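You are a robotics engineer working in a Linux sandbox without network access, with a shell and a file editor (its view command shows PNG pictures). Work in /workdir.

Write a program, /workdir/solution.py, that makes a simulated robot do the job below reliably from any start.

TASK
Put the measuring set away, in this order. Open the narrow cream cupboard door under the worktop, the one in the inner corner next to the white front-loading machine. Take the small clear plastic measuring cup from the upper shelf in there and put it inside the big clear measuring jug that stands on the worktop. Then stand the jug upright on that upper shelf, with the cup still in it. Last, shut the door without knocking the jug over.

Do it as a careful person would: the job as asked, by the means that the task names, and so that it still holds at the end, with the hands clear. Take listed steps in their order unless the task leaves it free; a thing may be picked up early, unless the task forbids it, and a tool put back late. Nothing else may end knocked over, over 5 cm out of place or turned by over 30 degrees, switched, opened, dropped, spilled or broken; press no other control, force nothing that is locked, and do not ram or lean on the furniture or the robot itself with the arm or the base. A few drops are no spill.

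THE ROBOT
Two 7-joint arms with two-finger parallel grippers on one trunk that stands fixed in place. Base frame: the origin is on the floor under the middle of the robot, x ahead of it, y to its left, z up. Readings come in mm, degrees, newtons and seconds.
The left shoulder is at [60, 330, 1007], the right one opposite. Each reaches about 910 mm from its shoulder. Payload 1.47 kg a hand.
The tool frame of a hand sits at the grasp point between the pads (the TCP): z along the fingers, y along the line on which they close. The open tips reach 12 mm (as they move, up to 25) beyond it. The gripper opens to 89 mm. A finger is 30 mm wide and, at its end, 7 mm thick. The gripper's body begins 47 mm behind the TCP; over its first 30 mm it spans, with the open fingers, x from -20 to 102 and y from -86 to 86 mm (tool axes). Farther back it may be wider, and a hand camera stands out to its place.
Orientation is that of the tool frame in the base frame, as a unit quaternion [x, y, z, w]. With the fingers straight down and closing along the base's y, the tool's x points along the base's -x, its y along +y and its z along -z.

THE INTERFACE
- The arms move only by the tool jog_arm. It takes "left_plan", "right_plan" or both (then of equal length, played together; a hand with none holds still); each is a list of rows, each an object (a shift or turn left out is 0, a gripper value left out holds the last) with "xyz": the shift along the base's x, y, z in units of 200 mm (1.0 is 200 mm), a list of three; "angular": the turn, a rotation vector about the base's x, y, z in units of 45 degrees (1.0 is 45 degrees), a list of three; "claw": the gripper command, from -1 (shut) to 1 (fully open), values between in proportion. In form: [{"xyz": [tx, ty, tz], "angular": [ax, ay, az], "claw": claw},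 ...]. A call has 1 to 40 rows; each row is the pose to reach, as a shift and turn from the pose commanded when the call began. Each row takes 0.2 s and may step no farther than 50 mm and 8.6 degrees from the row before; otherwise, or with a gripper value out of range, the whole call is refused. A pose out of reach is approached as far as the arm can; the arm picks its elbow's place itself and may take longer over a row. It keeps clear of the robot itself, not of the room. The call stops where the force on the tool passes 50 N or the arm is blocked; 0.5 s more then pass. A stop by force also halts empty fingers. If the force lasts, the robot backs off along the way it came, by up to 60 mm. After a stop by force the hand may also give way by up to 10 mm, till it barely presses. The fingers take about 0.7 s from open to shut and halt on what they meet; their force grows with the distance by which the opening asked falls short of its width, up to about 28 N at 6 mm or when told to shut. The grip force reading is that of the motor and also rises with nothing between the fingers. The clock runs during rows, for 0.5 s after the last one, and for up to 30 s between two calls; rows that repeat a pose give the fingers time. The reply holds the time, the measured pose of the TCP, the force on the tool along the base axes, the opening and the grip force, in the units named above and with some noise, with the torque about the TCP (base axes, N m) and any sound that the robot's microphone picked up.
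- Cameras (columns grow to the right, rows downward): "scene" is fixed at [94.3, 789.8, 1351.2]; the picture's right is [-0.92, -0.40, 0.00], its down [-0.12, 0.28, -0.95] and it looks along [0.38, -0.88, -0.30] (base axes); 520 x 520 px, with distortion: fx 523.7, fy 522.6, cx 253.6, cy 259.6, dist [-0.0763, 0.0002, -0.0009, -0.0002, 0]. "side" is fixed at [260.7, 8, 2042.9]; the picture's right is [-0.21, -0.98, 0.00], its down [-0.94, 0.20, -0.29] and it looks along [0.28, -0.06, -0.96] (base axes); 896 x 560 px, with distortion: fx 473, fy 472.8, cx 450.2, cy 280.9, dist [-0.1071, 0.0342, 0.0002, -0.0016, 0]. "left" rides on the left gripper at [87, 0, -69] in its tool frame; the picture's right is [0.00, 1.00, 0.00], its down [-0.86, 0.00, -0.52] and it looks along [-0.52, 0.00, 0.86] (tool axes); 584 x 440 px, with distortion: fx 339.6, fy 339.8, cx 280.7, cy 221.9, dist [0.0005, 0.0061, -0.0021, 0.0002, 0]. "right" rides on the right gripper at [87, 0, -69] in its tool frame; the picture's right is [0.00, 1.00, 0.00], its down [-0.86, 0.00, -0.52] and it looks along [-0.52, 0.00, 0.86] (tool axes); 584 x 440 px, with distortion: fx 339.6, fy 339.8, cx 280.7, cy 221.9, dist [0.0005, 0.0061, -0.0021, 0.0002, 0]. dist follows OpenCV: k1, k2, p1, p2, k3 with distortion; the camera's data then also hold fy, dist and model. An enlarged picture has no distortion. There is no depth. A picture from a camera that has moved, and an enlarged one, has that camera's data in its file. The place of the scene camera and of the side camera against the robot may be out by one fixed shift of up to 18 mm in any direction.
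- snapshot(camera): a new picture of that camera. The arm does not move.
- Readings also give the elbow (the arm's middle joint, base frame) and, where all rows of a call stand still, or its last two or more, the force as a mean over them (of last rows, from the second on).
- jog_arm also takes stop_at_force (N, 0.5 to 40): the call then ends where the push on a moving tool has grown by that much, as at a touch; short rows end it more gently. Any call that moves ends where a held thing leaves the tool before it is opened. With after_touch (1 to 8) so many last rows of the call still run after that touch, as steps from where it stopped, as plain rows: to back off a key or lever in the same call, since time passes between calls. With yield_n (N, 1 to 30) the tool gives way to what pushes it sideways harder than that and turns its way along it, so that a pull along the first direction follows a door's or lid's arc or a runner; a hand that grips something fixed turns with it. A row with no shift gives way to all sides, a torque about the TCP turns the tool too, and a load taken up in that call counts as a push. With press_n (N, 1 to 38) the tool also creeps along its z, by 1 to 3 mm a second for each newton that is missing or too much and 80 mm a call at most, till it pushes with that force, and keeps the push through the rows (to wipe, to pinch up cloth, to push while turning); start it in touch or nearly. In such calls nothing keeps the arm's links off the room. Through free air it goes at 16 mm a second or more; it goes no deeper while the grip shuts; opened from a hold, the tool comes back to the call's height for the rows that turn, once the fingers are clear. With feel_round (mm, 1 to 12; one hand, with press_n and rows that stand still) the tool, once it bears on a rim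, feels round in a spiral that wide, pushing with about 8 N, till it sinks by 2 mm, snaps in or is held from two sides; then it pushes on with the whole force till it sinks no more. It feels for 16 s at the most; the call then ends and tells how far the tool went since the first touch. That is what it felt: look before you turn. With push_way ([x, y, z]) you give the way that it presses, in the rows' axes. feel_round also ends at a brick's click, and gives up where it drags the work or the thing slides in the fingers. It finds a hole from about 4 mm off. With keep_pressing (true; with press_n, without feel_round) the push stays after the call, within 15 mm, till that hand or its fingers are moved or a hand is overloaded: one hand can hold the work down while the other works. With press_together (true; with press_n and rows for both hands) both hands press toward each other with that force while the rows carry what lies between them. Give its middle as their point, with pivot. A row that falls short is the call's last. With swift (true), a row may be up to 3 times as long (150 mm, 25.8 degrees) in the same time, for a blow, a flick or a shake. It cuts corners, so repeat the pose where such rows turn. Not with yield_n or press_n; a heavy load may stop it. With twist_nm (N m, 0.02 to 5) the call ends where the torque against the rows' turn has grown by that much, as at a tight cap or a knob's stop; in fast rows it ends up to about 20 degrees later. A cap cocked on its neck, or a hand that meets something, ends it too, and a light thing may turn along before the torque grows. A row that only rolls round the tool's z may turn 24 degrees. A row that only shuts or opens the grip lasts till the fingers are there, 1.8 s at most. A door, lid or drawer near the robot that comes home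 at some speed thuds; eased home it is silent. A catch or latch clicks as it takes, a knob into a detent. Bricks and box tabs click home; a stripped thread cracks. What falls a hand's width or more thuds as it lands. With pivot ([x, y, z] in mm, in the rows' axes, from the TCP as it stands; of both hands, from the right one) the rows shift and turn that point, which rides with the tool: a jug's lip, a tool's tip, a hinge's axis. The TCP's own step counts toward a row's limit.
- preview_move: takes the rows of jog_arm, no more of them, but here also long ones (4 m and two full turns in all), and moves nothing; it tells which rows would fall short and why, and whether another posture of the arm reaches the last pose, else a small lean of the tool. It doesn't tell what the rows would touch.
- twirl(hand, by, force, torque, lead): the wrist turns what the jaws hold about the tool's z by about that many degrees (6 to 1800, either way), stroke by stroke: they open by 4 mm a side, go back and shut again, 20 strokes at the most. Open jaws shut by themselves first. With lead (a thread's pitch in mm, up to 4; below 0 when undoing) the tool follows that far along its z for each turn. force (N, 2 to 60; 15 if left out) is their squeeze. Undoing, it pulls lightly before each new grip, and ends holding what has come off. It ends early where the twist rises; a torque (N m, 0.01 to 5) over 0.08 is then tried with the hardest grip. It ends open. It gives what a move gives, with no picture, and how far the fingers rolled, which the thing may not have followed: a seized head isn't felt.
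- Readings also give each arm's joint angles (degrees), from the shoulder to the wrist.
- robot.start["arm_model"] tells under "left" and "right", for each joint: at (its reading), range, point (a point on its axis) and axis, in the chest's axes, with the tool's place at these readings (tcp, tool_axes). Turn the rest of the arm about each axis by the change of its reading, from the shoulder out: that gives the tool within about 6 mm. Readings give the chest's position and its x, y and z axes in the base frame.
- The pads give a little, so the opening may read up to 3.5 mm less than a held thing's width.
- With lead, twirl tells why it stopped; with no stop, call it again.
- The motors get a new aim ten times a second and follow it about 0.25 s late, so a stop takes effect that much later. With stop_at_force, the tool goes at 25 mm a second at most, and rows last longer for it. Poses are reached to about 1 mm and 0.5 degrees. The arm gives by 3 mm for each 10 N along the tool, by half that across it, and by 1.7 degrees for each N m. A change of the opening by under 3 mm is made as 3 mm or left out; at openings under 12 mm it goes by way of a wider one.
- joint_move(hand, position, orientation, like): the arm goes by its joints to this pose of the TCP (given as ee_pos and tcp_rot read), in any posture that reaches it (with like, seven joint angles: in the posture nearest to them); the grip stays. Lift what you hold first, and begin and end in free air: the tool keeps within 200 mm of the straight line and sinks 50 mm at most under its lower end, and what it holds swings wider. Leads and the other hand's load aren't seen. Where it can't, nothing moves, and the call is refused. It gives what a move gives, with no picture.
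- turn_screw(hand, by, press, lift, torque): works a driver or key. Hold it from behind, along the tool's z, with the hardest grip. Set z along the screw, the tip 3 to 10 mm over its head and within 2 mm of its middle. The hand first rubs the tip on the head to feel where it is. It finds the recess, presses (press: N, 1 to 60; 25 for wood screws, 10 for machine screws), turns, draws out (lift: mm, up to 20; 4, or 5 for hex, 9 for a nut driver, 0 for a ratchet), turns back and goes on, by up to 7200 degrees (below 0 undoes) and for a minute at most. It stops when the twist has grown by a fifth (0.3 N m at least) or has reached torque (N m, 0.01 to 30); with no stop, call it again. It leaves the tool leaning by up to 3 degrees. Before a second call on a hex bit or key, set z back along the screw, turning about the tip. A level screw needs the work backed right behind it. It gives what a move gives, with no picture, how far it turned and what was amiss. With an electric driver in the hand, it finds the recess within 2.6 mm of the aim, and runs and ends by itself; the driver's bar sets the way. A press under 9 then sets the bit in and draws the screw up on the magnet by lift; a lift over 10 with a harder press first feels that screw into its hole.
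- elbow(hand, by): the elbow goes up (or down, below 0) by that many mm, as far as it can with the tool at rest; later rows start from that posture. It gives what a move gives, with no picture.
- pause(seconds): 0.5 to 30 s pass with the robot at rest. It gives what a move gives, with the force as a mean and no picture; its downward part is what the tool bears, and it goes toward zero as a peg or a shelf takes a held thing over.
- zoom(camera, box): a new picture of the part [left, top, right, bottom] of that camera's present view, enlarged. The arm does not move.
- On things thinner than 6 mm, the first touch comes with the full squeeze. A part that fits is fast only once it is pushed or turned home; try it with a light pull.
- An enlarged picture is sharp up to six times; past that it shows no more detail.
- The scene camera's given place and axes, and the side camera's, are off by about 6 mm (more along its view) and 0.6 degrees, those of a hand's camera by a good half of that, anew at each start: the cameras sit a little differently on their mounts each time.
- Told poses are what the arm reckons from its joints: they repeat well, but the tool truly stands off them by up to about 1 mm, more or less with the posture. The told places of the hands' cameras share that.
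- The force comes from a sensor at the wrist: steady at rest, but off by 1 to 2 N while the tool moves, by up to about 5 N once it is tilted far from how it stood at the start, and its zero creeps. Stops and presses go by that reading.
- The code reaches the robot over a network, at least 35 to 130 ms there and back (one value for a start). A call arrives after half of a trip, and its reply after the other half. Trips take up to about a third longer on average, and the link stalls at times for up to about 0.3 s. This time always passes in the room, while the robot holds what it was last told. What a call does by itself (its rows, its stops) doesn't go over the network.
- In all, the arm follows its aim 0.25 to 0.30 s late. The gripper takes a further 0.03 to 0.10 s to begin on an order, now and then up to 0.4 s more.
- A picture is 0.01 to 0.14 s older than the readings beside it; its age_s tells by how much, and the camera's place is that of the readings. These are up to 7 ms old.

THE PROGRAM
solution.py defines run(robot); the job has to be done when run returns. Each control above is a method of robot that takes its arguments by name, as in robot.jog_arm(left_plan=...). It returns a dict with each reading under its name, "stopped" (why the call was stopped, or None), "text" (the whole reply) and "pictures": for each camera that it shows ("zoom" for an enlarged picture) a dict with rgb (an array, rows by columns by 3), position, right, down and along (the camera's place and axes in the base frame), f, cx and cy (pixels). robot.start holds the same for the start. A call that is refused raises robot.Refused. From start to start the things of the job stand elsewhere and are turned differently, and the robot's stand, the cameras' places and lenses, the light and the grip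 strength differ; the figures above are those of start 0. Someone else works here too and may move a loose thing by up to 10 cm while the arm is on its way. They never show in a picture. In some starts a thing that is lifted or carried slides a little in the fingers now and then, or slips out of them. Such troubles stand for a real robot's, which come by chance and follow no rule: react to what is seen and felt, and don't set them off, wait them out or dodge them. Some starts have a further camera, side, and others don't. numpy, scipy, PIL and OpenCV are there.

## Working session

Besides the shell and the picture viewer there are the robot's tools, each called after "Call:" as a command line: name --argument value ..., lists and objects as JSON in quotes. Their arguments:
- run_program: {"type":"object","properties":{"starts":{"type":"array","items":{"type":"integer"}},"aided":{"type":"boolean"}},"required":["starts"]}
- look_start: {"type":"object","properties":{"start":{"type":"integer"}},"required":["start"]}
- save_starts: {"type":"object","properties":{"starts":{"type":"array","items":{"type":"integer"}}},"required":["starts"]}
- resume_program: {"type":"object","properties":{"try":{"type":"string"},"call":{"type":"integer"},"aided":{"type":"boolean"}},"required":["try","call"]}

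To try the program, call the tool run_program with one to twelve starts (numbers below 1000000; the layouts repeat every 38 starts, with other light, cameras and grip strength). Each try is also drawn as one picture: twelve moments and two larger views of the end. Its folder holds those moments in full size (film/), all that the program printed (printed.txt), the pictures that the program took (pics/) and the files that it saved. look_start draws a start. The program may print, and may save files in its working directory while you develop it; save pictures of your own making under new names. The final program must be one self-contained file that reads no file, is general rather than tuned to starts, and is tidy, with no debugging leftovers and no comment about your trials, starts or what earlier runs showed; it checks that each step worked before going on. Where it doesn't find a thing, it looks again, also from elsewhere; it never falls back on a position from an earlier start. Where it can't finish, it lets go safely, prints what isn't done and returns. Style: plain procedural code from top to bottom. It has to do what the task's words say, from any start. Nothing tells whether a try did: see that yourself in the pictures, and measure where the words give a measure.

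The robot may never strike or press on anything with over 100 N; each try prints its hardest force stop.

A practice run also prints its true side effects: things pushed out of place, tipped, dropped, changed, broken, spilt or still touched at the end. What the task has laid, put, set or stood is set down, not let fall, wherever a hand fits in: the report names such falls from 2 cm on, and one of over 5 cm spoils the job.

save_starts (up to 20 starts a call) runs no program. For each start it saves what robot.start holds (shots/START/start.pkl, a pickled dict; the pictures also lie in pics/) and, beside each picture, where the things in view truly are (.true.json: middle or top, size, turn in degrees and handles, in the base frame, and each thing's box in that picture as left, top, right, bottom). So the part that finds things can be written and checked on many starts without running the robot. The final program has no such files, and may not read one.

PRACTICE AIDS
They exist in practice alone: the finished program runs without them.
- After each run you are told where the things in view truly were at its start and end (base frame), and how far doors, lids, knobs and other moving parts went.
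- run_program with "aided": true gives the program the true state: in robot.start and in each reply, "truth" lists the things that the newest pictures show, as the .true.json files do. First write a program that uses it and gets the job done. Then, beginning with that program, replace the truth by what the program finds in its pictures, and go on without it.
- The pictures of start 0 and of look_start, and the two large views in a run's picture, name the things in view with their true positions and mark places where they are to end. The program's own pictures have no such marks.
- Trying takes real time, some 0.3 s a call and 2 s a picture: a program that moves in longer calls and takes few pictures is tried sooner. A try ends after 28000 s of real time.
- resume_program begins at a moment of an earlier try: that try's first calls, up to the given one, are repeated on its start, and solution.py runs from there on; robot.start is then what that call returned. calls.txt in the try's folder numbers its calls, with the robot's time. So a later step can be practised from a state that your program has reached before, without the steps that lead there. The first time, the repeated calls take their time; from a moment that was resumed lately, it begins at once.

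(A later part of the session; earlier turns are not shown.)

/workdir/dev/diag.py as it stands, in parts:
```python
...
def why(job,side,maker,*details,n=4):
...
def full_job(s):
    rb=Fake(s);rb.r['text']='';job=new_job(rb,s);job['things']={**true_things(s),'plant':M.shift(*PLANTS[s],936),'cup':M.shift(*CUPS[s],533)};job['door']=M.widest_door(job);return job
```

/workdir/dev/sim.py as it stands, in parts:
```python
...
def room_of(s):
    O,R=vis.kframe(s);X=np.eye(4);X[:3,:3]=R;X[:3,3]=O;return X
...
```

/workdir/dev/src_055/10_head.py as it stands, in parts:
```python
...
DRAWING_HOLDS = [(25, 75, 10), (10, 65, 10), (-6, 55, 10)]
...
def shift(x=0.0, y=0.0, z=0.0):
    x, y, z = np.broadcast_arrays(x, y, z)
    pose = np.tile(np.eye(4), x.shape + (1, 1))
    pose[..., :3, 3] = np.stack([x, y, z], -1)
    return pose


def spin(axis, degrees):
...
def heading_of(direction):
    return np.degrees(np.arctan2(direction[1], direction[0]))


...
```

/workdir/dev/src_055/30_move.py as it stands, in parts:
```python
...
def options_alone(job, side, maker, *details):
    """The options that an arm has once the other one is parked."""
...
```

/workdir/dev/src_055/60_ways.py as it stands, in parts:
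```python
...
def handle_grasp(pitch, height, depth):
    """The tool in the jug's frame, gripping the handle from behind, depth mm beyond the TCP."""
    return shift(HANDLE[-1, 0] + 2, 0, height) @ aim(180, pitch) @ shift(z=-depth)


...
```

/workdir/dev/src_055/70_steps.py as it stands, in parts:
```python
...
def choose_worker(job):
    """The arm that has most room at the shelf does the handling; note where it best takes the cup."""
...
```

View /workdir/runs/058_start184/film.png

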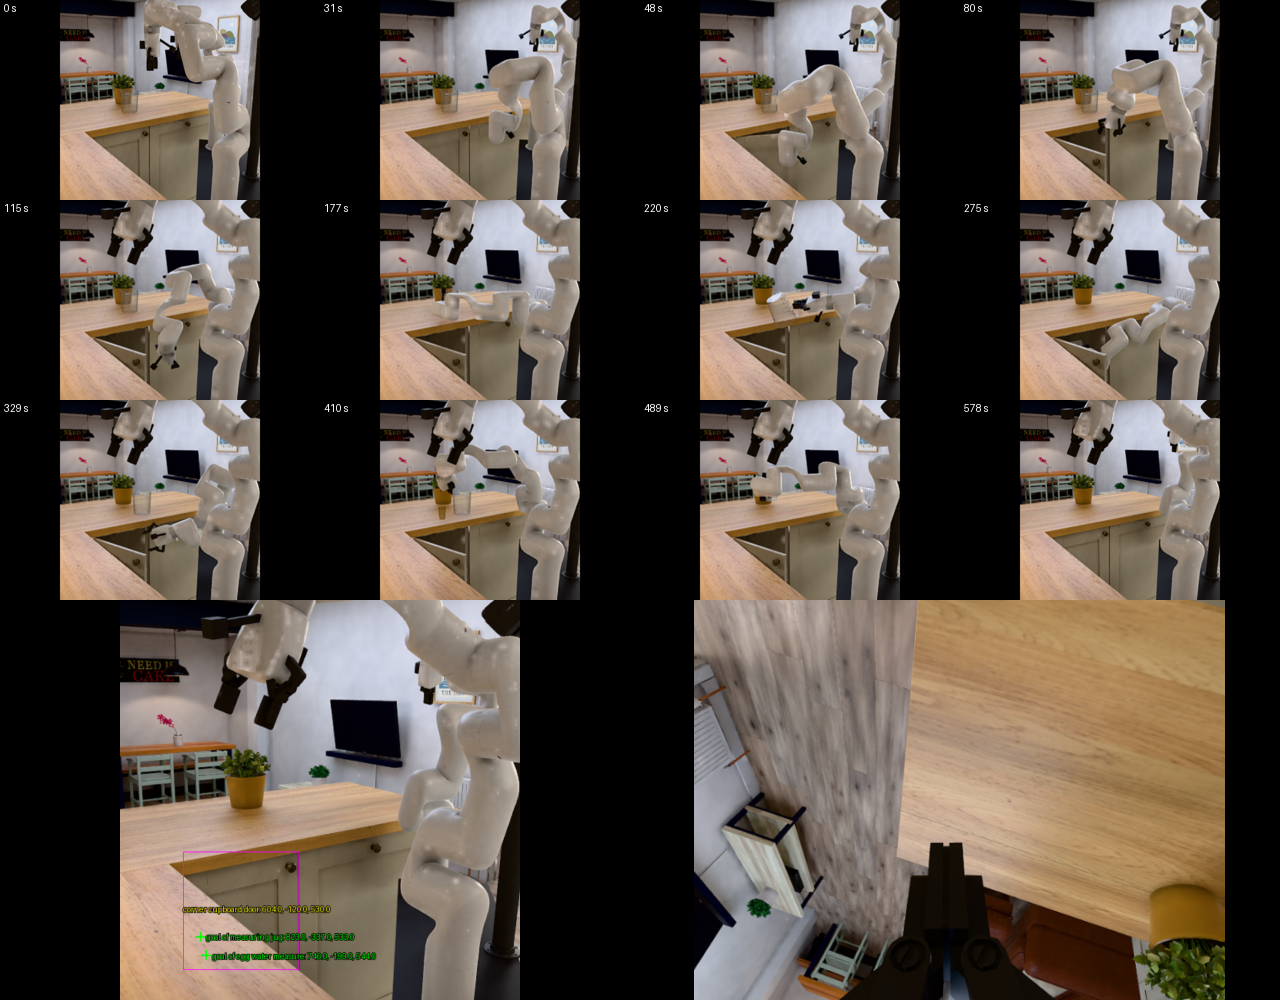

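Call:
run_program --starts '[186,187,188,189,190,191,192,193,194,195,196,197]' --aided false

```text
start 186: the program ran to its end; ended at 359 s after 143 calls; force stops 0; side effects: none; picture: runs/059_start186/film.png
truly, at the start (base frame, mm): corner cupboard door middle [604.0, -190.0, 530.0], turned to 0.0 degrees (shut 0.0, open 72.0); measuring jug middle [722.0, -229.0, 1008.0], turned 14.0 degrees
truly, at the end (base frame, mm): corner cupboard door middle [604.0, -190.0, 530.0], turned to -0.0 degrees (shut 0.0, open 72.0); egg water measure middle [725.0, -321.0, 575.0], turned -56.0 degrees; measuring jug middle [715.0, -307.0, 605.0], turned 132.0 degrees; top corner cupboard shelf top [823.0, -408.0, 533.0], turned -135.0 degrees
truly, parts that move: corner cupboard door turns from 0 (shut) to 72 (open) degrees: 0 at the start, 0 to 70 on the way, -0 at the end; tumble dryer power button slides from 0 (shut) to 2 (open) mm: -0 at the start, -0 to -0 on the way, -0 at the end; tumble dryer start button slides from 0 (shut) to 2 (open) mm: -0 at the start, -0 to -0 on the way, -0 at the end; tumble dryer programme dial turns from 0 (shut) to 300 (open) degrees: -0 at the start, -0 to -0 on the way, -0 at the end; tumble dryer door turns from 0 (shut) to 100 (open) degrees: 0 at the start, 0 to 0 on the way, 0 at the end; dishwasher door turns from 0 (shut) to 88 (open) degrees: -0 at the start, -0 to -0 on the way, -0 at the end

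start 187: the program ran to its end; ended at 765 s after 293 calls; force stops 0; side effects: none; picture: runs/059_start187/film.png
truly, at the start (base frame, mm): corner cupboard door middle [604.0, -190.0, 530.0], turned to 0.0 degrees (shut 0.0, open 72.0); measuring jug middle [781.0, -214.0, 1008.0], turned 87.0 degrees
truly, at the end (base frame, mm): corner cupboard door middle [604.0, -190.0, 530.0], turned to -0.0 degrees (shut 0.0, open 72.0); egg water measure middle [766.0, -364.0, 575.0], turned 58.0 degrees; measuring jug middle [754.0, -348.0, 605.0], turned 130.0 degrees; top corner cupboard shelf top [823.0, -408.0, 533.0], turned -135.0 degrees
truly, parts that move: corner cupboard door turns from 0 (shut) to 72 (open) degrees: 0 at the start, 0 to 69.4 on the way, -0 at the end; tumble dryer start button slides from 0 (shut) to 2 (open) mm: -0 at the start, -0 to -0 on the way, -0 at the end; tumble dryer power button slides from 0 (shut) to 2 (open) mm: -0 at the start, -0 to -0 on the way, -0 at the end; tumble dryer programme dial turns from 0 (shut) to 300 (open) degrees: -0 at the start, -0 to -0 on the way, -0 at the end; tumble dryer door turns from 0 (shut) to 100 (open) degrees: 0 at the start, 0 to 0 on the way, 0 at the end

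start 188: the program ran to its end; ended at 582 s after 211 calls; force stops 0; side effects: none; picture: runs/059_start188/film.png
truly, at the start (base frame, mm): corner cupboard door middle [675.0, -120.0, 530.0], turned to 0.0 degrees (shut 0.0, open 72.0); measuring jug middle [746.0, -149.0, 1008.0], turned -110.0 degrees
truly, at the end (base frame, mm): corner cupboard door middle [675.0, -120.0, 530.0], turned to -0.0 degrees (shut 0.0, open 72.0); egg water measure middle [792.0, -238.0, 575.0], turned 113.0 degrees; measuring jug middle [779.0, -225.0, 605.0], turned 137.0 degrees; top corner cupboard shelf top [893.0, -337.0, 533.0], turned -135.0 degrees
truly, parts that move: corner cupboard door turns from 0 (shut) to 72 (open) degrees: 0 at the start, 0 to 69.7 on the way, -0 at the end; tumble dryer start button slides from 0 (shut) to 2 (open) mm: -0 at the start, -0 to -0 on the way, -0 at the end; tumble dryer power button slides from 0 (shut) to 2 (open) mm: -0 at the start, -0 to -0 on the way, -0 at the end; tumble dryer programme dial turns from 0 (shut) to 300 (open) degrees: -0 at the start, -0 to -0 on the way, -0 at the end; tumble dryer door turns from 0 (shut) to 100 (open) degrees: 0 at the start, 0 to 0 on the way, 0 at the end; dishwasher door turns from 0 (shut) to 88 (open) degrees: -0 at the start, -0 to -0 on the way, -0 at the end

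start 189: the program ran to its end; ended at 501 s after 205 calls; force stops 0; side effects: none; picture: runs/059_start189/film.png
truly, at the start (base frame, mm): corner cupboard door middle [604.0, -120.0, 530.0], turned to 0.0 degrees (shut 0.0, open 72.0); measuring jug middle [678.0, -332.0, 1008.0], turned -9.0 degrees
truly, at the end (base frame, mm): corner cupboard door middle [604.0, -120.0, 530.0], turned to -0.0 degrees (shut 0.0, open 72.0); egg water measure middle [712.0, -274.0, 575.0], turned -119.0 degrees; measuring jug middle [720.0, -245.0, 605.0], turned 129.0 degrees; top corner cupboard shelf top [823.0, -337.0, 533.0], turned -135.0 degrees
truly, parts that move: corner cupboard door turns from 0 (shut) to 72 (open) degrees: 0 at the start, 0 to 69.5 on the way, -0 at the end; tumble dryer start button slides from 0 (shut) to 2 (open) mm: -0 at the start, -0 to -0 on the way, -0 at the end; tumble dryer power button slides from 0 (shut) to 2 (open) mm: -0 at the start, -0 to -0 on the way, -0 at the end; tumble dryer programme dial turns from 0 (shut) to 300 (open) degrees: -0 at the start, -0 to -0 on the way, -0 at the end; dishwasher door turns from 0 (shut) to 88 (open) degrees: -0 at the start, -0 to -0 on the way, -0 at the end; tumble dryer door turns from 0 (shut) to 100 (open) degrees: 0 at the start, 0 to 0 on the way, 0 at the end

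start 190: the program ran to its end; ended at 446 s after 162 calls; force stops 0; side effects: none; picture: runs/059_start190/film.png
truly, at the start (base frame, mm): corner cupboard door middle [604.0, -120.0, 530.0], turned to 0.0 degrees (shut 0.0, open 72.0); measuring jug middle [779.0, -139.0, 1008.0], turned 95.0 degrees; potted thyme middle [558.0, -431.0, 1046.0], turned -135.0 degrees
truly, at the end (base frame, mm): corner cupboard door middle [604.0, -120.0, 530.0], turned to -0.0 degrees (shut 0.0, open 72.0); egg water measure middle [748.0, -255.0, 575.0], turned 100.0 degrees; measuring jug middle [734.0, -242.0, 605.0], turned 133.0 degrees; top corner cupboard shelf top [823.0, -337.0, 533.0], turned -135.0 degrees
truly, parts that move: corner cupboard door turns from 0 (shut) to 72 (open) degrees: 0 at the start, 0 to 70.4 on the way, -0 at the end; tumble dryer start button slides from 0 (shut) to 2 (open) mm: -0 at the start, -0 to -0 on the way, -0 at the end; tumble dryer power button slides from 0 (shut) to 2 (open) mm: -0 at the start, -0 to -0 on the way, -0 at the end; tumble dryer programme dial turns from 0 (shut) to 300 (open) degrees: -0 at the start, -0 to -0 on the way, -0 at the end; tumble dryer door turns from 0 (shut) to 100 (open) degrees: 0 at the start, 0 to 0 on the way, 0 at the end

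start 191: the program ran to its end; ended at 364 s after 140 calls; force stops 0; side effects: none; picture: runs/059_start191/film.png
truly, at the start (base frame, mm): corner cupboard door middle [604.0, -190.0, 530.0], turned to 0.0 degrees (shut 0.0, open 72.0); measuring jug middle [652.0, -425.0, 1008.0], turned 160.0 degrees
truly, at the end (base frame, mm): corner cupboard door middle [604.0, -190.0, 530.0], turned to -0.0 degrees (shut 0.0, open 72.0); egg water measure middle [779.0, -375.0, 575.0], turned -2.0 degrees; measuring jug middle [766.0, -360.0, 605.0], turned 124.0 degrees; top corner cupboard shelf top [823.0, -408.0, 533.0], turned -135.0 degrees
truly, parts that move: corner cupboard door turns from 0 (shut) to 72 (open) degrees: 0 at the start, 0 to 71 on the way, -0 at the end; tumble dryer power button slides from 0 (shut) to 2 (open) mm: -0 at the start, -0 to -0 on the way, -0 at the end; tumble dryer start button slides from 0 (shut) to 2 (open) mm: -0 at the start, -0 to -0 on the way, -0 at the end; tumble dryer programme dial turns from 0 (shut) to 300 (open) degrees: -0 at the start, -0 to -0 on the way, -0 at the end; tumble dryer door turns from 0 (shut) to 100 (open) degrees: 0 at the start, 0 to 0 on the way, 0 at the end; dishwasher door turns from 0 (shut) to 88 (open) degrees: -0 at the start, -0 to -0 on the way, -0 at the end

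start 192: the program ran to its end; ended at 571 s after 219 calls; force stops 0; side effects: none; picture: runs/059_start192/film.png
truly, at the start (base frame, mm): corner cupboard door middle [816.0, -190.0, 530.0], turned to 0.0 degrees (shut 0.0, open 72.0); measuring jug middle [626.0, -443.0, 1008.0], turned 145.0 degrees
truly, at the end (base frame, mm): corner cupboard door middle [816.0, -190.0, 530.0], turned to -0.0 degrees (shut 0.0, open 72.0); egg water measure middle [933.0, -322.0, 575.0], turned 92.0 degrees; measuring jug middle [918.0, -314.0, 605.0], turned 156.0 degrees
truly, parts that move: corner cupboard door turns from 0 (shut) to 72 (open) degrees: 0 at the start, 0 to 69.7 on the way, -0 at the end; tumble dryer start button slides from 0 (shut) to 2 (open) mm: -0 at the start, -0 to -0 on the way, -0 at the end; tumble dryer power button slides from 0 (shut) to 2 (open) mm: -0 at the start, -0 to -0 on the way, -0 at the end; tumble dryer programme dial turns from 0 (shut) to 300 (open) degrees: -0 at the start, -0 to -0 on the way, -0 at the end; washing machine start button slides from 0 (shut) to 2 (open) mm: -0 at the start, -0 to -0 on the way, -0 at the end; tumble dryer door turns from 0 (shut) to 100 (open) degrees: 0 at the start, 0 to 0 on the way, 0 at the end; dishwasher door turns from 0 (shut) to 88 (open) degrees: -0 at the start, -0 to -0 on the way, -0 at the end

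start 193: the program ran to its end; ended at 743 s after 272 calls; force stops 0; side effects: none; picture: runs/059_start193/film.png
truly, at the start (base frame, mm): corner cupboard door middle [604.0, -190.0, 530.0], turned to 0.0 degrees (shut 0.0, open 72.0); measuring jug middle [755.0, -468.0, 1008.0], turned -127.0 degrees
truly, at the end (base frame, mm): corner cupboard door middle [604.0, -190.0, 530.0], turned to -0.0 degrees (shut 0.0, open 72.0); egg water measure middle [714.0, -312.0, 575.0], turned -112.0 degrees; measuring jug middle [701.0, -299.0, 605.0], turned 141.0 degrees; top corner cupboard shelf top [823.0, -408.0, 533.0], turned -135.0 degrees
truly, parts that move: corner cupboard door turns from 0 (shut) to 72 (open) degrees: 0 at the start, 0 to 69.5 on the way, -0 at the end; tumble dryer power button slides from 0 (shut) to 2 (open) mm: -0 at the start, -0 to -0 on the way, -0 at the end; tumble dryer start button slides from 0 (shut) to 2 (open) mm: -0 at the start, -0 to -0 on the way, -0 at the end; tumble dryer programme dial turns from 0 (shut) to 300 (open) degrees: -0 at the start, -0 to -0 on the way, -0 at the end; tumble dryer door turns from 0 (shut) to 100 (open) degrees: 0 at the start, 0 to 0 on the way, 0 at the end; dishwasher door turns from 0 (shut) to 88 (open) degrees: -0 at the start, -0 to -0 on the way, -0 at the end

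start 194: the program ran to its end; ended at 388 s after 150 calls; force stops 0; side effects: none; picture: runs/059_start194/film.png
truly, at the start (base frame, mm): corner cupboard door middle [604.0, -120.0, 530.0], turned to 0.0 degrees (shut 0.0, open 72.0); measuring jug middle [642.0, -237.0, 1008.0], turned -163.0 degrees
truly, at the end (base frame, mm): corner cupboard door middle [604.0, -120.0, 530.0], turned to -0.0 degrees (shut 0.0, open 72.0); egg water measure middle [733.0, -245.0, 575.0], turned 92.0 degrees; measuring jug middle [713.0, -236.0, 605.0], turned 156.0 degrees; top corner cupboard shelf top [823.0, -337.0, 533.0], turned -135.0 degrees
truly, parts that move: corner cupboard door turns from 0 (shut) to 72 (open) degrees: 0 at the start, 0 to 69.2 on the way, -0 at the end; tumble dryer power button slides from 0 (shut) to 2 (open) mm: -0 at the start, -0 to -0 on the way, -0 at the end; tumble dryer start button slides from 0 (shut) to 2 (open) mm: -0 at the start, -0 to -0 on the way, -0 at the end; tumble dryer programme dial turns from 0 (shut) to 300 (open) degrees: -0 at the start, -0 to -0 on the way, -0 at the end; tumble dryer door turns from 0 (shut) to 100 (open) degrees: 0 at the start, 0 to 0 on the way, 0 at the end

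start 195: the program ran to its end; ended at 673 s after 248 calls; force stops 0; side effects: none; picture: runs/059_start195/film.png
truly, at the start (base frame, mm): corner cupboard door middle [604.0, -120.0, 530.0], turned to 0.0 degrees (shut 0.0, open 72.0); measuring jug middle [824.0, -247.0, 1008.0], turned 59.0 degrees
truly, at the end (base frame, mm): corner cupboard door middle [604.0, -120.0, 530.0], turned to -0.0 degrees (shut 0.0, open 72.0); egg water measure middle [769.0, -298.0, 575.0], turned 167.0 degrees; measuring jug middle [757.0, -283.0, 605.0], turned 129.0 degrees; top corner cupboard shelf top [823.0, -337.0, 533.0], turned -135.0 degrees
truly, parts that move: corner cupboard door turns from 0 (shut) to 72 (open) degrees: 0 at the start, 0 to 69.6 on the way, -0 at the end; tumble dryer start button slides from 0 (shut) to 2 (open) mm: -0 at the start, -0 to -0 on the way, -0 at the end; tumble dryer power button slides from 0 (shut) to 2 (open) mm: -0 at the start, -0 to -0 on the way, -0 at the end; tumble dryer programme dial turns from 0 (shut) to 300 (open) degrees: -0 at the start, -0 to -0 on the way, -0 at the end; tumble dryer door turns from 0 (shut) to 100 (open) degrees: 0 at the start, 0 to 0 on the way, 0 at the end; dishwasher door turns from 0 (shut) to 88 (open) degrees: -0 at the start, -0 to -0 on the way, -0 at the end

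start 196: the program ran to its end; ended at 484 s after 197 calls; force stops 0; side effects: none; picture: runs/059_start196/film.png
truly, at the start (base frame, mm): corner cupboard door middle [675.0, -190.0, 530.0], turned to 0.0 degrees (shut 0.0, open 72.0); measuring jug middle [742.0, -182.0, 1008.0], turned -167.0 degrees
truly, at the end (base frame, mm): corner cupboard door middle [675.0, -190.0, 530.0], turned to -0.0 degrees (shut 0.0, open 72.0); egg water measure middle [801.0, -324.0, 575.0], turned 87.0 degrees; measuring jug middle [791.0, -309.0, 605.0], turned 133.0 degrees
truly, parts that move: corner cupboard door turns from 0 (shut) to 72 (open) degrees: 0 at the start, 0 to 70.1 on the way, -0 at the end; tumble dryer start button slides from 0 (shut) to 2 (open) mm: -0 at the start, -0 to -0 on the way, -0 at the end; tumble dryer power button slides from 0 (shut) to 2 (open) mm: -0 at the start, -0 to -0 on the way, -0 at the end; tumble dryer programme dial turns from 0 (shut) to 300 (open) degrees: -0 at the start, -0 to -0 on the way, -0 at the end; tumble dryer door turns from 0 (shut) to 100 (open) degrees: 0 at the start, 0 to 0 on the way, 0 at the end; dishwasher door turns from 0 (shut) to 88 (open) degrees: -0 at the start, -0 to -0 on the way, -0 at the end

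start 197: the program ran to its end; ended at 509 s after 122 calls; force stops 0; side effects: none; picture: runs/059_start197/film.png
truly, at the start (base frame, mm): corner cupboard door middle [604.0, -190.0, 530.0], turned to 0.0 degrees (shut 0.0, open 72.0); measuring jug middle [778.0, -97.0, 1008.0], turned 123.0 degrees
truly, at the end (base frame, mm): corner cupboard door middle [560.0, 16.0, 530.0], turned to 70.3 degrees (shut 0.0, open 72.0); egg water measure middle [873.0, -326.0, 571.0], turned -95.0 degrees; measuring jug middle [855.0, -41.0, 1008.0], turned 122.0 degrees; top corner cupboard shelf top [823.0, -408.0, 533.0], turned -135.0 degrees; tumble dryer start button middle [662.0, 20.0, 762.0], slid to -0.0 (shut 0.0, open 2.0); potted thyme middle [686.0, -513.0, 1046.0], turned -135.0 degrees
truly, parts that move: corner cupboard door turns from 0 (shut) to 72 (open) degrees: 0 at the start, 0 to 70.3 on the way, 70.3 at the end; tumble dryer power button slides from 0 (shut) to 2 (open) mm: -0 at the start, -0 to -0 on the way, -0 at the end; tumble dryer start button slides from 0 (shut) to 2 (open) mm: -0 at the start, -0 to -0 on the way, -0 at the end; tumble dryer programme dial turns from 0 (shut) to 300 (open) degrees: -0 at the start, -0 to -0 on the way, -0 at the end; dishwasher door turns from 0 (shut) to 88 (open) degrees: -0 at the start, -0 to -0 on the way, -0 at the end; tumble dryer door turns from 0 (shut) to 100 (open) degrees: 0 at the start, 0 to 0 on the way, 0 at the end
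Not done: put the cup into the jug; stand the jug on the shelf; shut the door
```

View /workdir/runs/059_start197/film.png

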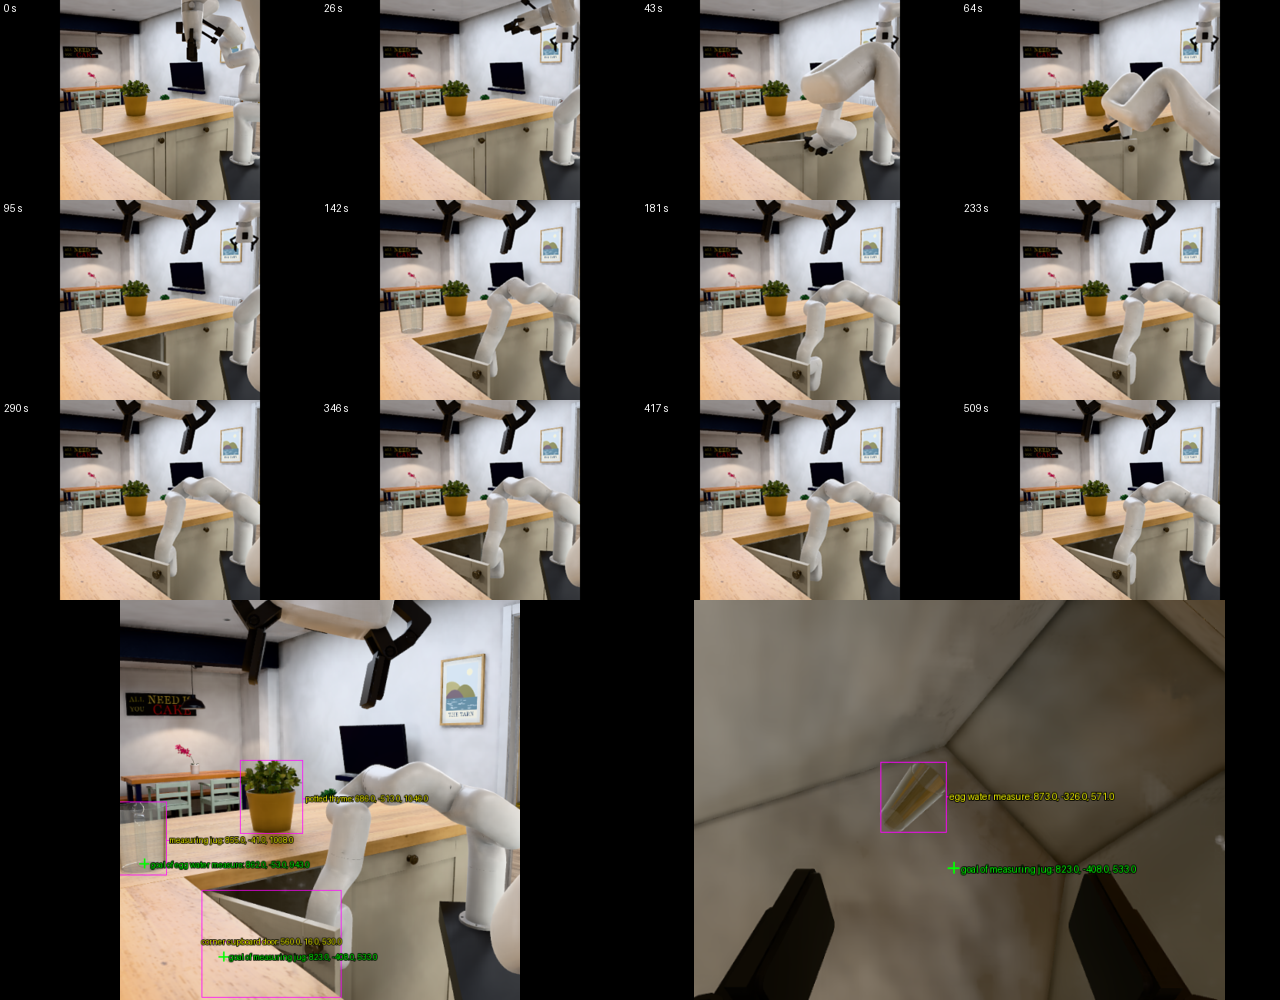

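```bash
cd /workdir && cut -c1-170 runs/059_start197/calls.txt | tail -95; ls runs/059_start197/pics | tr '\n' ' '; cat dev/pm.py; cat dev/sim.py
```

```text
28 74.2 s jog_arm
29 80.2 s jog_arm
30 81.3 s elbow
31 81.4 s snapshot
32 82.0 s zoom
33 95.0 s jog_arm
34 96.2 s elbow
35 110.5 s jog_arm
36 111.5 s elbow
37 118.9 s jog_arm
38 121.7 s jog_arm
39 121.8 s snapshot
40 122.5 s zoom
41 141.9 s jog_arm
42 144.9 s jog_arm
43 148.9 s jog_arm
44 151.4 s jog_arm
45 151.5 s snapshot
46 155.0 s jog_arm
47 159.0 s jog_arm
48 160.3 s elbow
49 160.4 s snapshot
50 160.5 s snapshot
51 161.7 s zoom
52 172.2 s jog_arm
53 174.6 s jog_arm
54 178.2 s jog_arm
55 181.4 s jog_arm
56 181.6 s snapshot
57 182.3 s zoom
58 197.1 s jog_arm
59 198.7 s jog_arm
60 198.9 s snapshot
61 199.6 s zoom
62 216.4 s jog_arm
63 216.5 s snapshot
64 217.2 s zoom
65 233.1 s jog_arm
66 233.2 s snapshot
67 233.9 s zoom
68 251.7 s jog_arm
69 251.9 s snapshot
70 252.6 s zoom
71 269.8 s jog_arm
72 269.9 s snapshot
73 270.6 s zoom
74 289.8 s jog_arm
75 290.8 s elbow
76 290.9 s snapshot
77 291.6 s zoom
78 308.7 s jog_arm
79 308.9 s snapshot
80 309.6 s zoom
81 327.7 s jog_arm
82 327.8 s snapshot
83 328.4 s zoom
84 344.2 s jog_arm
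85 345.8 s jog_arm
86 345.9 s snapshot
87 346.6 s zoom
88 361.4 s jog_arm
89 362.9 s jog_arm
90 364.0 s elbow
91 364.1 s snapshot
92 364.8 s zoom
93 383.1 s jog_arm
94 383.3 s snapshot
95 384.0 s zoom
96 400.3 s jog_arm
97 400.4 s snapshot
98 401.1 s zoom
99 417.3 s jog_arm
100 417.4 s snapshot
101 418.0 s zoom
102 433.5 s jog_arm
103 433.6 s snapshot
104 434.3 s zoom
105 450.5 s jog_arm
106 450.6 s snapshot
107 451.2 s zoom
108 463.2 s jog_arm
109 464.6 s jog_arm
110 465.6 s elbow
111 465.8 s snapshot
112 466.5 s zoom
113 483.8 s jog_arm
114 486.0 s jog_arm
115 487.0 s elbow
116 487.1 s snapshot
117 487.8 s zoom
118 505.2 s jog_arm
119 506.3 s elbow
120 508.1 s jog_arm
121 508.2 s snapshot
122 509.0 s zoom
000_left.json 000_left.png 000_right.json 000_right.png 000_scene.json 000_scene.png 000_side.json 000_side.png 006_left.json 006_left.png 007_left.json 007_left.png 008_zoom.json 008_zoom.png 015_left.json 015_left.png 042_left.json 042_left.png 043_zoom.json 043_zoom.png 053_right.json 053_right.png 054_zoom.json 054_zoom.png 061_right.json 061_right.png 066_right.json 066_right.png 067_right.json 067_right.png 068_zoom.json 068_zoom.png 075_right.json 075_right.png 076_zoom.json 076_zoom.png 080_right.json 080_right.png 081_zoom.json 081_zoom.png 084_right.json 084_right.png 085_zoom.json 085_zoom.png 088_right.json 088_right.png 089_zoom.json 089_zoom.png 092_right.json 092_right.png 093_zoom.json 093_zoom.png 096_right.json 096_right.png 097_zoom.json 097_zoom.png 101_right.json 101_right.png 102_zoom.json 102_zoom.png 105_right.json 105_right.png 106_zoom.json 106_zoom.png 109_right.json 109_right.png 110_zoom.json 110_zoom.png 114_right.json 114_right.png 115_zoom.json 115_zoom.png 119_right.json 119_right.png 121_zoom.json 121_zoom.png 123_right.json 123_right.png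 124_zoom.json 124_zoom.png 127_right.json 127_right.png 128_zoom.json 128_zoom.png 131_right.json 131_right.png 132_zoom.json 132_zoom.png 134_right.json 134_right.png 135_zoom.json 135_zoom.png 138_right.json 138_right.png 139_zoom.json 139_zoom.png 143_right.json 143_right.png 144_zoom.json 144_zoom.png 149_right.json 149_right.png 150_zoom.json 150_zoom.png 154_right.json 154_right.png 155_zoom.json 155_zoom.png """pm.py RUN names...: montage of the program's pictures"""
import cv2,numpy as np,sys,glob
def mont(run,names,cols=4,S=.7):
    ims=[]
    for n in names:
        f=glob.glob(f'/workdir/runs/{run}/pics/{int(n):03d}_*.png')[0]
        im=cv2.resize(cv2.imread(f),(int(584*S),int(440*S)),interpolation=cv2.INTER_AREA);cv2.putText(im,n,(5,20),0,.6,(0,255,255),2);ims.append(im)
    ims+=[ims[0]*0]*(-len(ims)%cols);cv2.imwrite('m1.png',np.vstack([np.hstack(ims[i:i+cols]) for i in range(0,len(ims),cols)]))
mont(sys.argv[1],sys.argv[2:])
"""Kinematic stand-in for offline plan tests."""
import pickle,time,numpy as np,vis
import main as M
from scipy.spatial.transform import Rotation as Rot
def room_of(s):
    O,R=vis.kframe(s);X=np.eye(4);X[:3,:3]=R;X[:3,3]=O;return X
def new_job(robot,s):
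    st=pickle.load(open(f'/workdir/shots/{s%38}/start.pkl','rb'))
    job={'robot':robot,'start':st,'reading':robot.start,'random':np.random.default_rng(s),'door':0.0,'things':{},'unseen':[],'held':None,'held gap':0,'travel gap':89,'parked':set(),'stock':{},'worker':None,'restaged':0,'turning over':False,'trodden':{h:[robot.start[h+'_joint angles']] for h in M.SIDES}}
    M.set_room(job,room_of(s));return job
class Fake:
    class Refused(Exception): pass
    def __init__(s,n):
        s.start=pickle.load(open(f'/workdir/shots/{n}/start.pkl','rb'));s.arms={h:M.upright_arm(s.start,h) for h in M.SIDES};s.r=dict(s.start);s.width=0;s.calls=0
    def put(s,h,q):
        X=M.forward(s.arms[h],q[None])[0][0];s.r[h+'_joint angles']=q.tolist();s.r[h+'_ee_pos']=X[:3,3].tolist();s.r[h+'_tcp_rot']=Rot.from_matrix(X[:3,:3]).as_quat().tolist()
    def jog_arm(s,**kw):
        s.r=r=dict(s.r);s.calls+=1;r['stopped']=None
        for h in s.arms:
            if h+'_plan' not in kw: continue
            rows=kw[h+'_plan'];p=np.array(r[h+'_ee_pos']);T=Rot.from_quat(r[h+'_tcp_rot']).as_matrix()
            X=M.shift(*np.array([p+200*np.array(x.get('xyz',[0,0,0])) for x in [{}]+rows]).T);X[:,:3,:3]=[Rot.from_rotvec(45.*np.array(x.get('angular',[0,0,0])),degrees=True).as_matrix()@T for x in [{}]+rows]
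            a,b=M.difference(X[:-1],X[1:]);assert len(rows)<=40 and np.linalg.norm(a,axis=1).max()<=50 and np.linalg.norm(b,axis=1).max()<=8.6
            s.put(h,M.follow(s.arms[h],np.array(r[h+'_joint angles']),X[None])[0][0,-1]);r['clock']=round(r['clock']+.2*len(rows)+.6,1)
            if 'claw' in rows[-1]: r[h+'_finger_gap']=max(s.width,(rows[-1]['claw']+1)*44.5)
        return r
    def elbow(s,hand,by):
        s.r=dict(s.r);a=s.arms[hand];q=np.array(s.r[hand+'_joint angles']);A=np.linspace(-120,120,241);s.calls+=1
        Q=M.old_swing(a,np.tile(q,(241,1)),A)[0][:,-1];s.put(hand,Q[np.argmin(np.abs(M.elbow_height(a,Q)-M.elbow_height(a,q[None])-by+4*np.sign(by)))]);s.r['clock']+=1.1;return s.r

def true_things(s,T=None):
    T=T or vis.truth(s);B=np.linalg.inv(room_of(s));out={}
    if 'measuring jug' in T:
        j=T['measuring jug'];c=np.array(j['centre'],float);h=np.array(j['handles'][0],float)
        out['jug']=B@M.shift(c[0],c[1],936)@M.spin('z',np.degrees(np.arctan2(*(h-c)[1::-1])))@M.shift(x=-15.2)
    if 'potted thyme' in T: out['plant']=B@M.shift(*T['potted thyme']['centre'][:2],936)
    return out
exec('''def old_swing(arm, joints, amounts, steps=4):
    """The postures gone through as the elbow is raised (or lowered) by so many degrees of joint motion."""
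    poses = forward(arm, joints)[0][:, None]
    postures, eases = [], []
    for _ in range(steps):
        free = raising(arm, joints)
        ahead = joints + free * amounts[:, None] / steps
        steep = elbow_height(arm, ahead + free) - elbow_height(arm, ahead) > 0.02
        steep &= elbow_height(arm, joints + free) - elbow_height(arm, joints) > 0.02
        posture, ease = follow(arm, np.where(steep[:, None], ahead, joints), poses)
        joints = posture[:, 0]
        postures.append(joints)
        eases.append(ease[:, 0])
    return np.stack(postures, 1), np.stack(eases, 1)


''',M.__dict__)
def route_least(job,side,r):
    P=r['postures'];arm=job['arms'][side];m=M.follow(arm,P[:-1],M.leg_poses(job,side,P[:-1],P[1:]))
    p,e=(np.concatenate(x,1) for x in zip(m,M.swing(arm,m[0][:,-1],P[1:])));room,l=M.free_margins(job,side,p,e)
    return np.round(room.min(1)).astype(int).tolist(),round(l.sum())
```

```bash
cd /workdir/dev && python pm.py 059_start197 8 61 66 67 68 76 && cat > t48.py <<'EOF'
import os;os.environ['OMP_NUM_THREADS']='1'
from diag import *
import sys
np.set_printoptions(precision=0,suppress=True,linewidth=200)
s=7
job=full_job(s);job['random']=np.random.default_rng(s);job['sure']={};M.choose_worker(job)
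B=np.linalg.inv(room_of(s))
print('jug was',job['things']['jug'][:3,3],M.heading_of(job['things']['jug'][:,0]))
d=B[:3,:3]@np.array([855-778,-41+97,0.])
job['things']['jug']=M.shift(*d)@job['things']['jug']
print('jug now',job['things']['jug'][:3,3],'base',(room_of(s)@job['things']['jug'])[:3,3],'plant',job['things']['plant'][:3,3])
for h in M.SIDES:
    sh=job['arms'][h]['points'][0];print(h,sh,np.linalg.norm(sh-job['things']['jug'][:3,3]-[0,0,140]))
    for hold in M.DRAWING_HOLDS:
        why(job,h,M.jug_task,M.handle_grasp(*hold),n=1)
    why(job,h,M.restage_task,M.shift(100,-250,936)@M.spin('z',200),(0.25,1),n=3)
EOF
timeout 500 python t48.py
```

```text
jug was [ 79.   2. 936.] 167.90524292298792
jug now [ 93.  97. 936.] base [863. -54. 936.] plant [ 290. -355.  936.]
left [-746. -200. 1007.] 893.0173451440307
left 41 room=98@3 trunk=207@0 other=337@3 self1=334@0 self2=166@0 limit=103@2 ease=67@2 ball 28 p [-8.0, 118.0, 1015.0] z [0.89, -0.19, -0.42] [-137, -53, 127, 70, 111, 61, -94]
left 28 room=28@3 trunk=207@0 other=553@2 self1=326@0 self2=177@3 limit=48@2 ease=57@2 ball 43 p [-9.0, 118.0, 1003.0] z [0.96, -0.21, -0.17] [155, -69, -107, 79, 34, 9, -101]
left -58 room=-58@3 trunk=207@1 other=554@2 self1=302@0 self2=179@0 limit=86@3 ease=50@2 ball 43 p [-9.0, 118.0, 990.0] z [0.97, -0.21, 0.1] [-28, 85, 86, 77, 52, 12, -136]
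left -35 room=-104@11 trunk=157@20 other=107@20 self1=331@4 self2=161@17 limit=-23@4 ease=-579@22 ball 50 p [95.0, 42.0, 1069.0] z [0.76, 0.07, -0.64] [24, 62, 12, 30, 0, 40, -21]
left -35 room=-124@10 trunk=160@16 other=141@16 self1=310@15 self2=158@15 limit=-70@15 ease=-517@15 ball 50 p [95.0, 42.0, 1069.0] z [0.76, 0.07, -0.64] [25, 70, 14, 15, -1, 47, -21]
left -35 room=-102@1 trunk=171@13 other=217@13 self1=340@1 self2=167@1 limit=3@1 ease=-356@13 ball 48 p [91.0, 42.0, 1069.0] z [0.76, 0.02, -0.64] [17, 50, 19, 41, 0, 31, -26]
right [-279. -667. 1007.] 852.2809648789491
right -148 room=-96@3 trunk=43@0 other=66@0 self1=293@0 self2=91@3 limit=-105@0 ease=-790@0 ball 37 p [-8.0, 118.0, 1015.0] z [0.89, -0.19, -0.42] [36, 99, 140, 16, 180, 125, 81]
right -146 room=-263@3 trunk=173@0 other=218@2 self1=344@0 self2=115@2 limit=5@3 ease=-646@1 ball 55 p [-9.0, 118.0, 1003.0] z [0.96, -0.21, -0.17] [44, 95, 150, 6, 169, 110, 96]
right -147 room=137@3 trunk=196@0 other=414@0 self1=312@3 self2=94@3 limit=17@0 ease=-400@0 ball 14 p [-9.0, 118.0, 990.0] z [0.97, -0.21, 0.1] [22, 73, -113, 7, 1, 123, 98]
right -43 room=-123@1 trunk=105@19 other=275@2 self1=173@19 self2=123@22 limit=-276@19 ease=-455@0 ball 49 p [99.0, 42.0, 1069.0] z [0.75, 0.13, -0.65] [27, 74, -47, 9, 5, 79, 65]
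right -44 room=-99@0 trunk=171@3 other=210@3 self1=255@19 self2=132@0 limit=12@0 ease=-173@2 ball 46 p [100.0, 42.0, 1067.0] z [0.72, 0.15, -0.68] [60, 42, -50, 45, -4, 46, 64]
right -45 room=-61@2 trunk=170@3 other=233@4 self1=252@19 self2=146@2 limit=19@1 ease=-278@0 ball 52 p [99.0, 42.0, 1069.0] z [0.75, 0.12, -0.65] [53, 52, -52, 41, 0, 52, 64]
```

View /workdir/dev/m1.png

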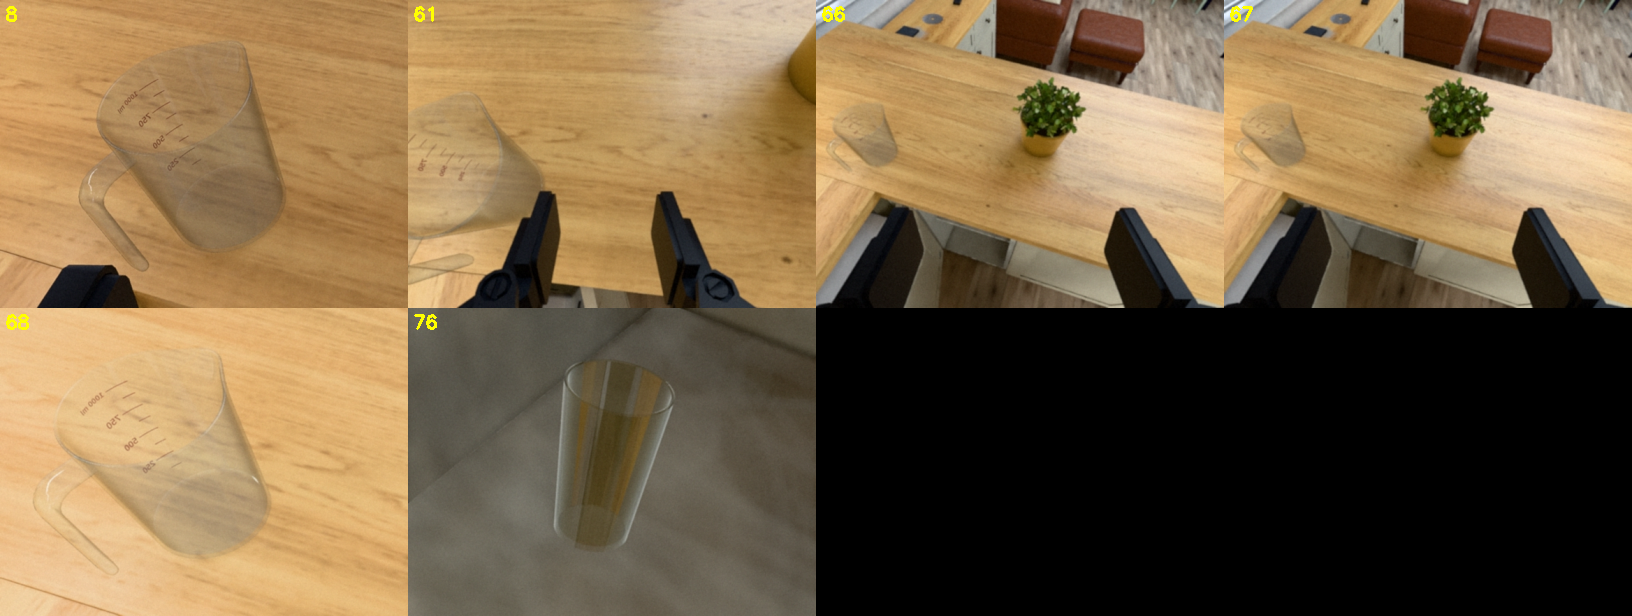

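```bash
cd /workdir/dev && cat > t49.py <<'EOF'
import os;os.environ['OMP_NUM_THREADS']='1'
from diag import *
import sys
np.set_printoptions(precision=0,suppress=True,linewidth=200)
HOLDS=M.SHELVING_HOLDS+[M.DRAWING_HOLDS[1]]
for s in map(int,sys.argv[1:]):
    job=full_job(s);job['random']=np.random.default_rng(s);job['sure']={};job['worker']='right'
    J=job['things']['jug'];out=[]
    for a in (0,45,90,-45,-90):
        job['things']['jug']=j=M.shift(100*np.cos(np.radians(a)),100*np.sin(np.radians(a)))@J
        if np.linalg.norm(j[:2,3]-job['things']['plant'][:2,3])<150: out.append(f'{a}:plant');continue
        wish=M.shift(100,-250,936)@M.spin('z',200)
        r=None
        for h in ('right','left'):
            r=M.options_alone(job,h,M.restage_task,wish,(0.25,1))
            if r: break
        if r: out.append(f'{a}:rim');continue
        c=[(h[0],i,round(t['room'].max())) for h in M.SIDES for i,hold in enumerate(HOLDS) if (t:=M.options_alone(job,h,M.jug_task,M.handle_grasp(*hold)))]
        d=[round(np.linalg.norm(job['arms'][h]['points'][0]-j[:3,3]-[0,0,140])) for h in M.SIDES]
        out.append(f"{a}:{'HANDLE'+str(c) if c else 'NONE'}{j[:2,3]}h{M.heading_of(j[:,0]):.0f}d{d}")
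    print(s,' '.join(out),flush=True)
EOF
(timeout 1500 python t49.py $(seq 0 18) > o1.txt 2>&1 &) ; (timeout 1500 python t49.py $(seq 19 37) > o2.txt 2>&1 &); sleep 540; cat o1.txt o2.txt
```

```text
0 0:NONE[256. -83.]h140d[969, 801] 45:rim 90:rim -45:rim -90:rim
1 0:rim 45:rim 90:rim -45:plant -90:rim
2 0:plant 45:rim 90:rim -45:rim -90:rim
3 0:rim 45:rim 90:rim -45:rim -90:rim
4 0:rim 45:rim 90:rim -45:rim -90:rim
5 0:rim 45:rim 90:rim -45:rim -90:rim
6 0:rim 45:rim 90:rim -45:rim -90:rim
7 0:rim 45:HANDLE[('l', 0, 36), ('l', 1, 22), ('l', 3, 28)][149.  73.]h168d[939, 858] 90:HANDLE[('l', 0, 36), ('l', 1, 33), ('l', 2, 16), ('l', 3, 28)][ 79. 102.]h168d[881, 851] -45:rim -90:rim
8 0:rim 45:rim 90:rim -45:rim -90:rim
9 0:rim 45:rim 90:rim -45:rim -90:rim
10 0:NONE[215.  40.]h68d[959, 881] 45:NONE[186. 111.]h68d[955, 929] 90:NONE[115. 140.]h68d[903, 927] -45:rim -90:rim
11 0:rim 45:rim 90:rim -45:rim -90:rim
12 0:rim 45:rim 90:rim -45:rim -90:rim
13 0:rim 45:rim 90:rim -45:rim -90:rim
14 0:plant 45:rim 90:rim -45:rim -90:rim
15 0:rim 45:rim 90:rim -45:rim -90:rim
16 0:rim 45:rim 90:rim -45:rim -90:rim
17 0:rim 45:rim 90:rim -45:rim -90:rim
18 0:rim 45:rim 90:rim -45:plant -90:plant
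19 0:plant 45:rim 90:rim -45:rim -90:rim
20 0:rim 45:NONE[117.  97.]h-19d[915, 863] 90:rim -45:rim -90:rim
21 0:rim 45:rim 90:rim -45:rim -90:rim
22 0:plant 45:plant 90:rim -45:rim -90:rim
23 0:rim 45:rim 90:rim -45:rim -90:rim
24 0:rim 45:rim 90:rim -45:rim -90:rim
25 0:rim 45:rim 90:rim -45:rim -90:rim
26 0:rim 45:rim 90:rim -45:rim -90:rim
27 0:rim 45:rim 90:rim -45:rim -90:rim
28 0:rim 45:rim 90:rim -45:rim -90:rim
29 0:rim 45:rim 90:rim -45:rim -90:rim
30 0:NONE[ 431. -263.]h19d[1179, 873] 45:NONE[ 402. -192.]h19d[1155, 893] 90:rim -45:rim -90:rim
31 0:rim 45:rim 90:rim -45:rim -90:rim
32 0:rim 45:rim 90:rim -45:rim -90:rim
33 0:rim 45:rim 90:rim -45:plant -90:plant
34 0:rim 45:rim 90:rim -45:rim -90:rim
35 0:rim 45:rim 90:rim -45:rim -90:rim
36 0:rim 45:rim 90:rim -45:rim -90:rim
37 0:rim 45:rim 90:rim -45:rim -90:rim
```

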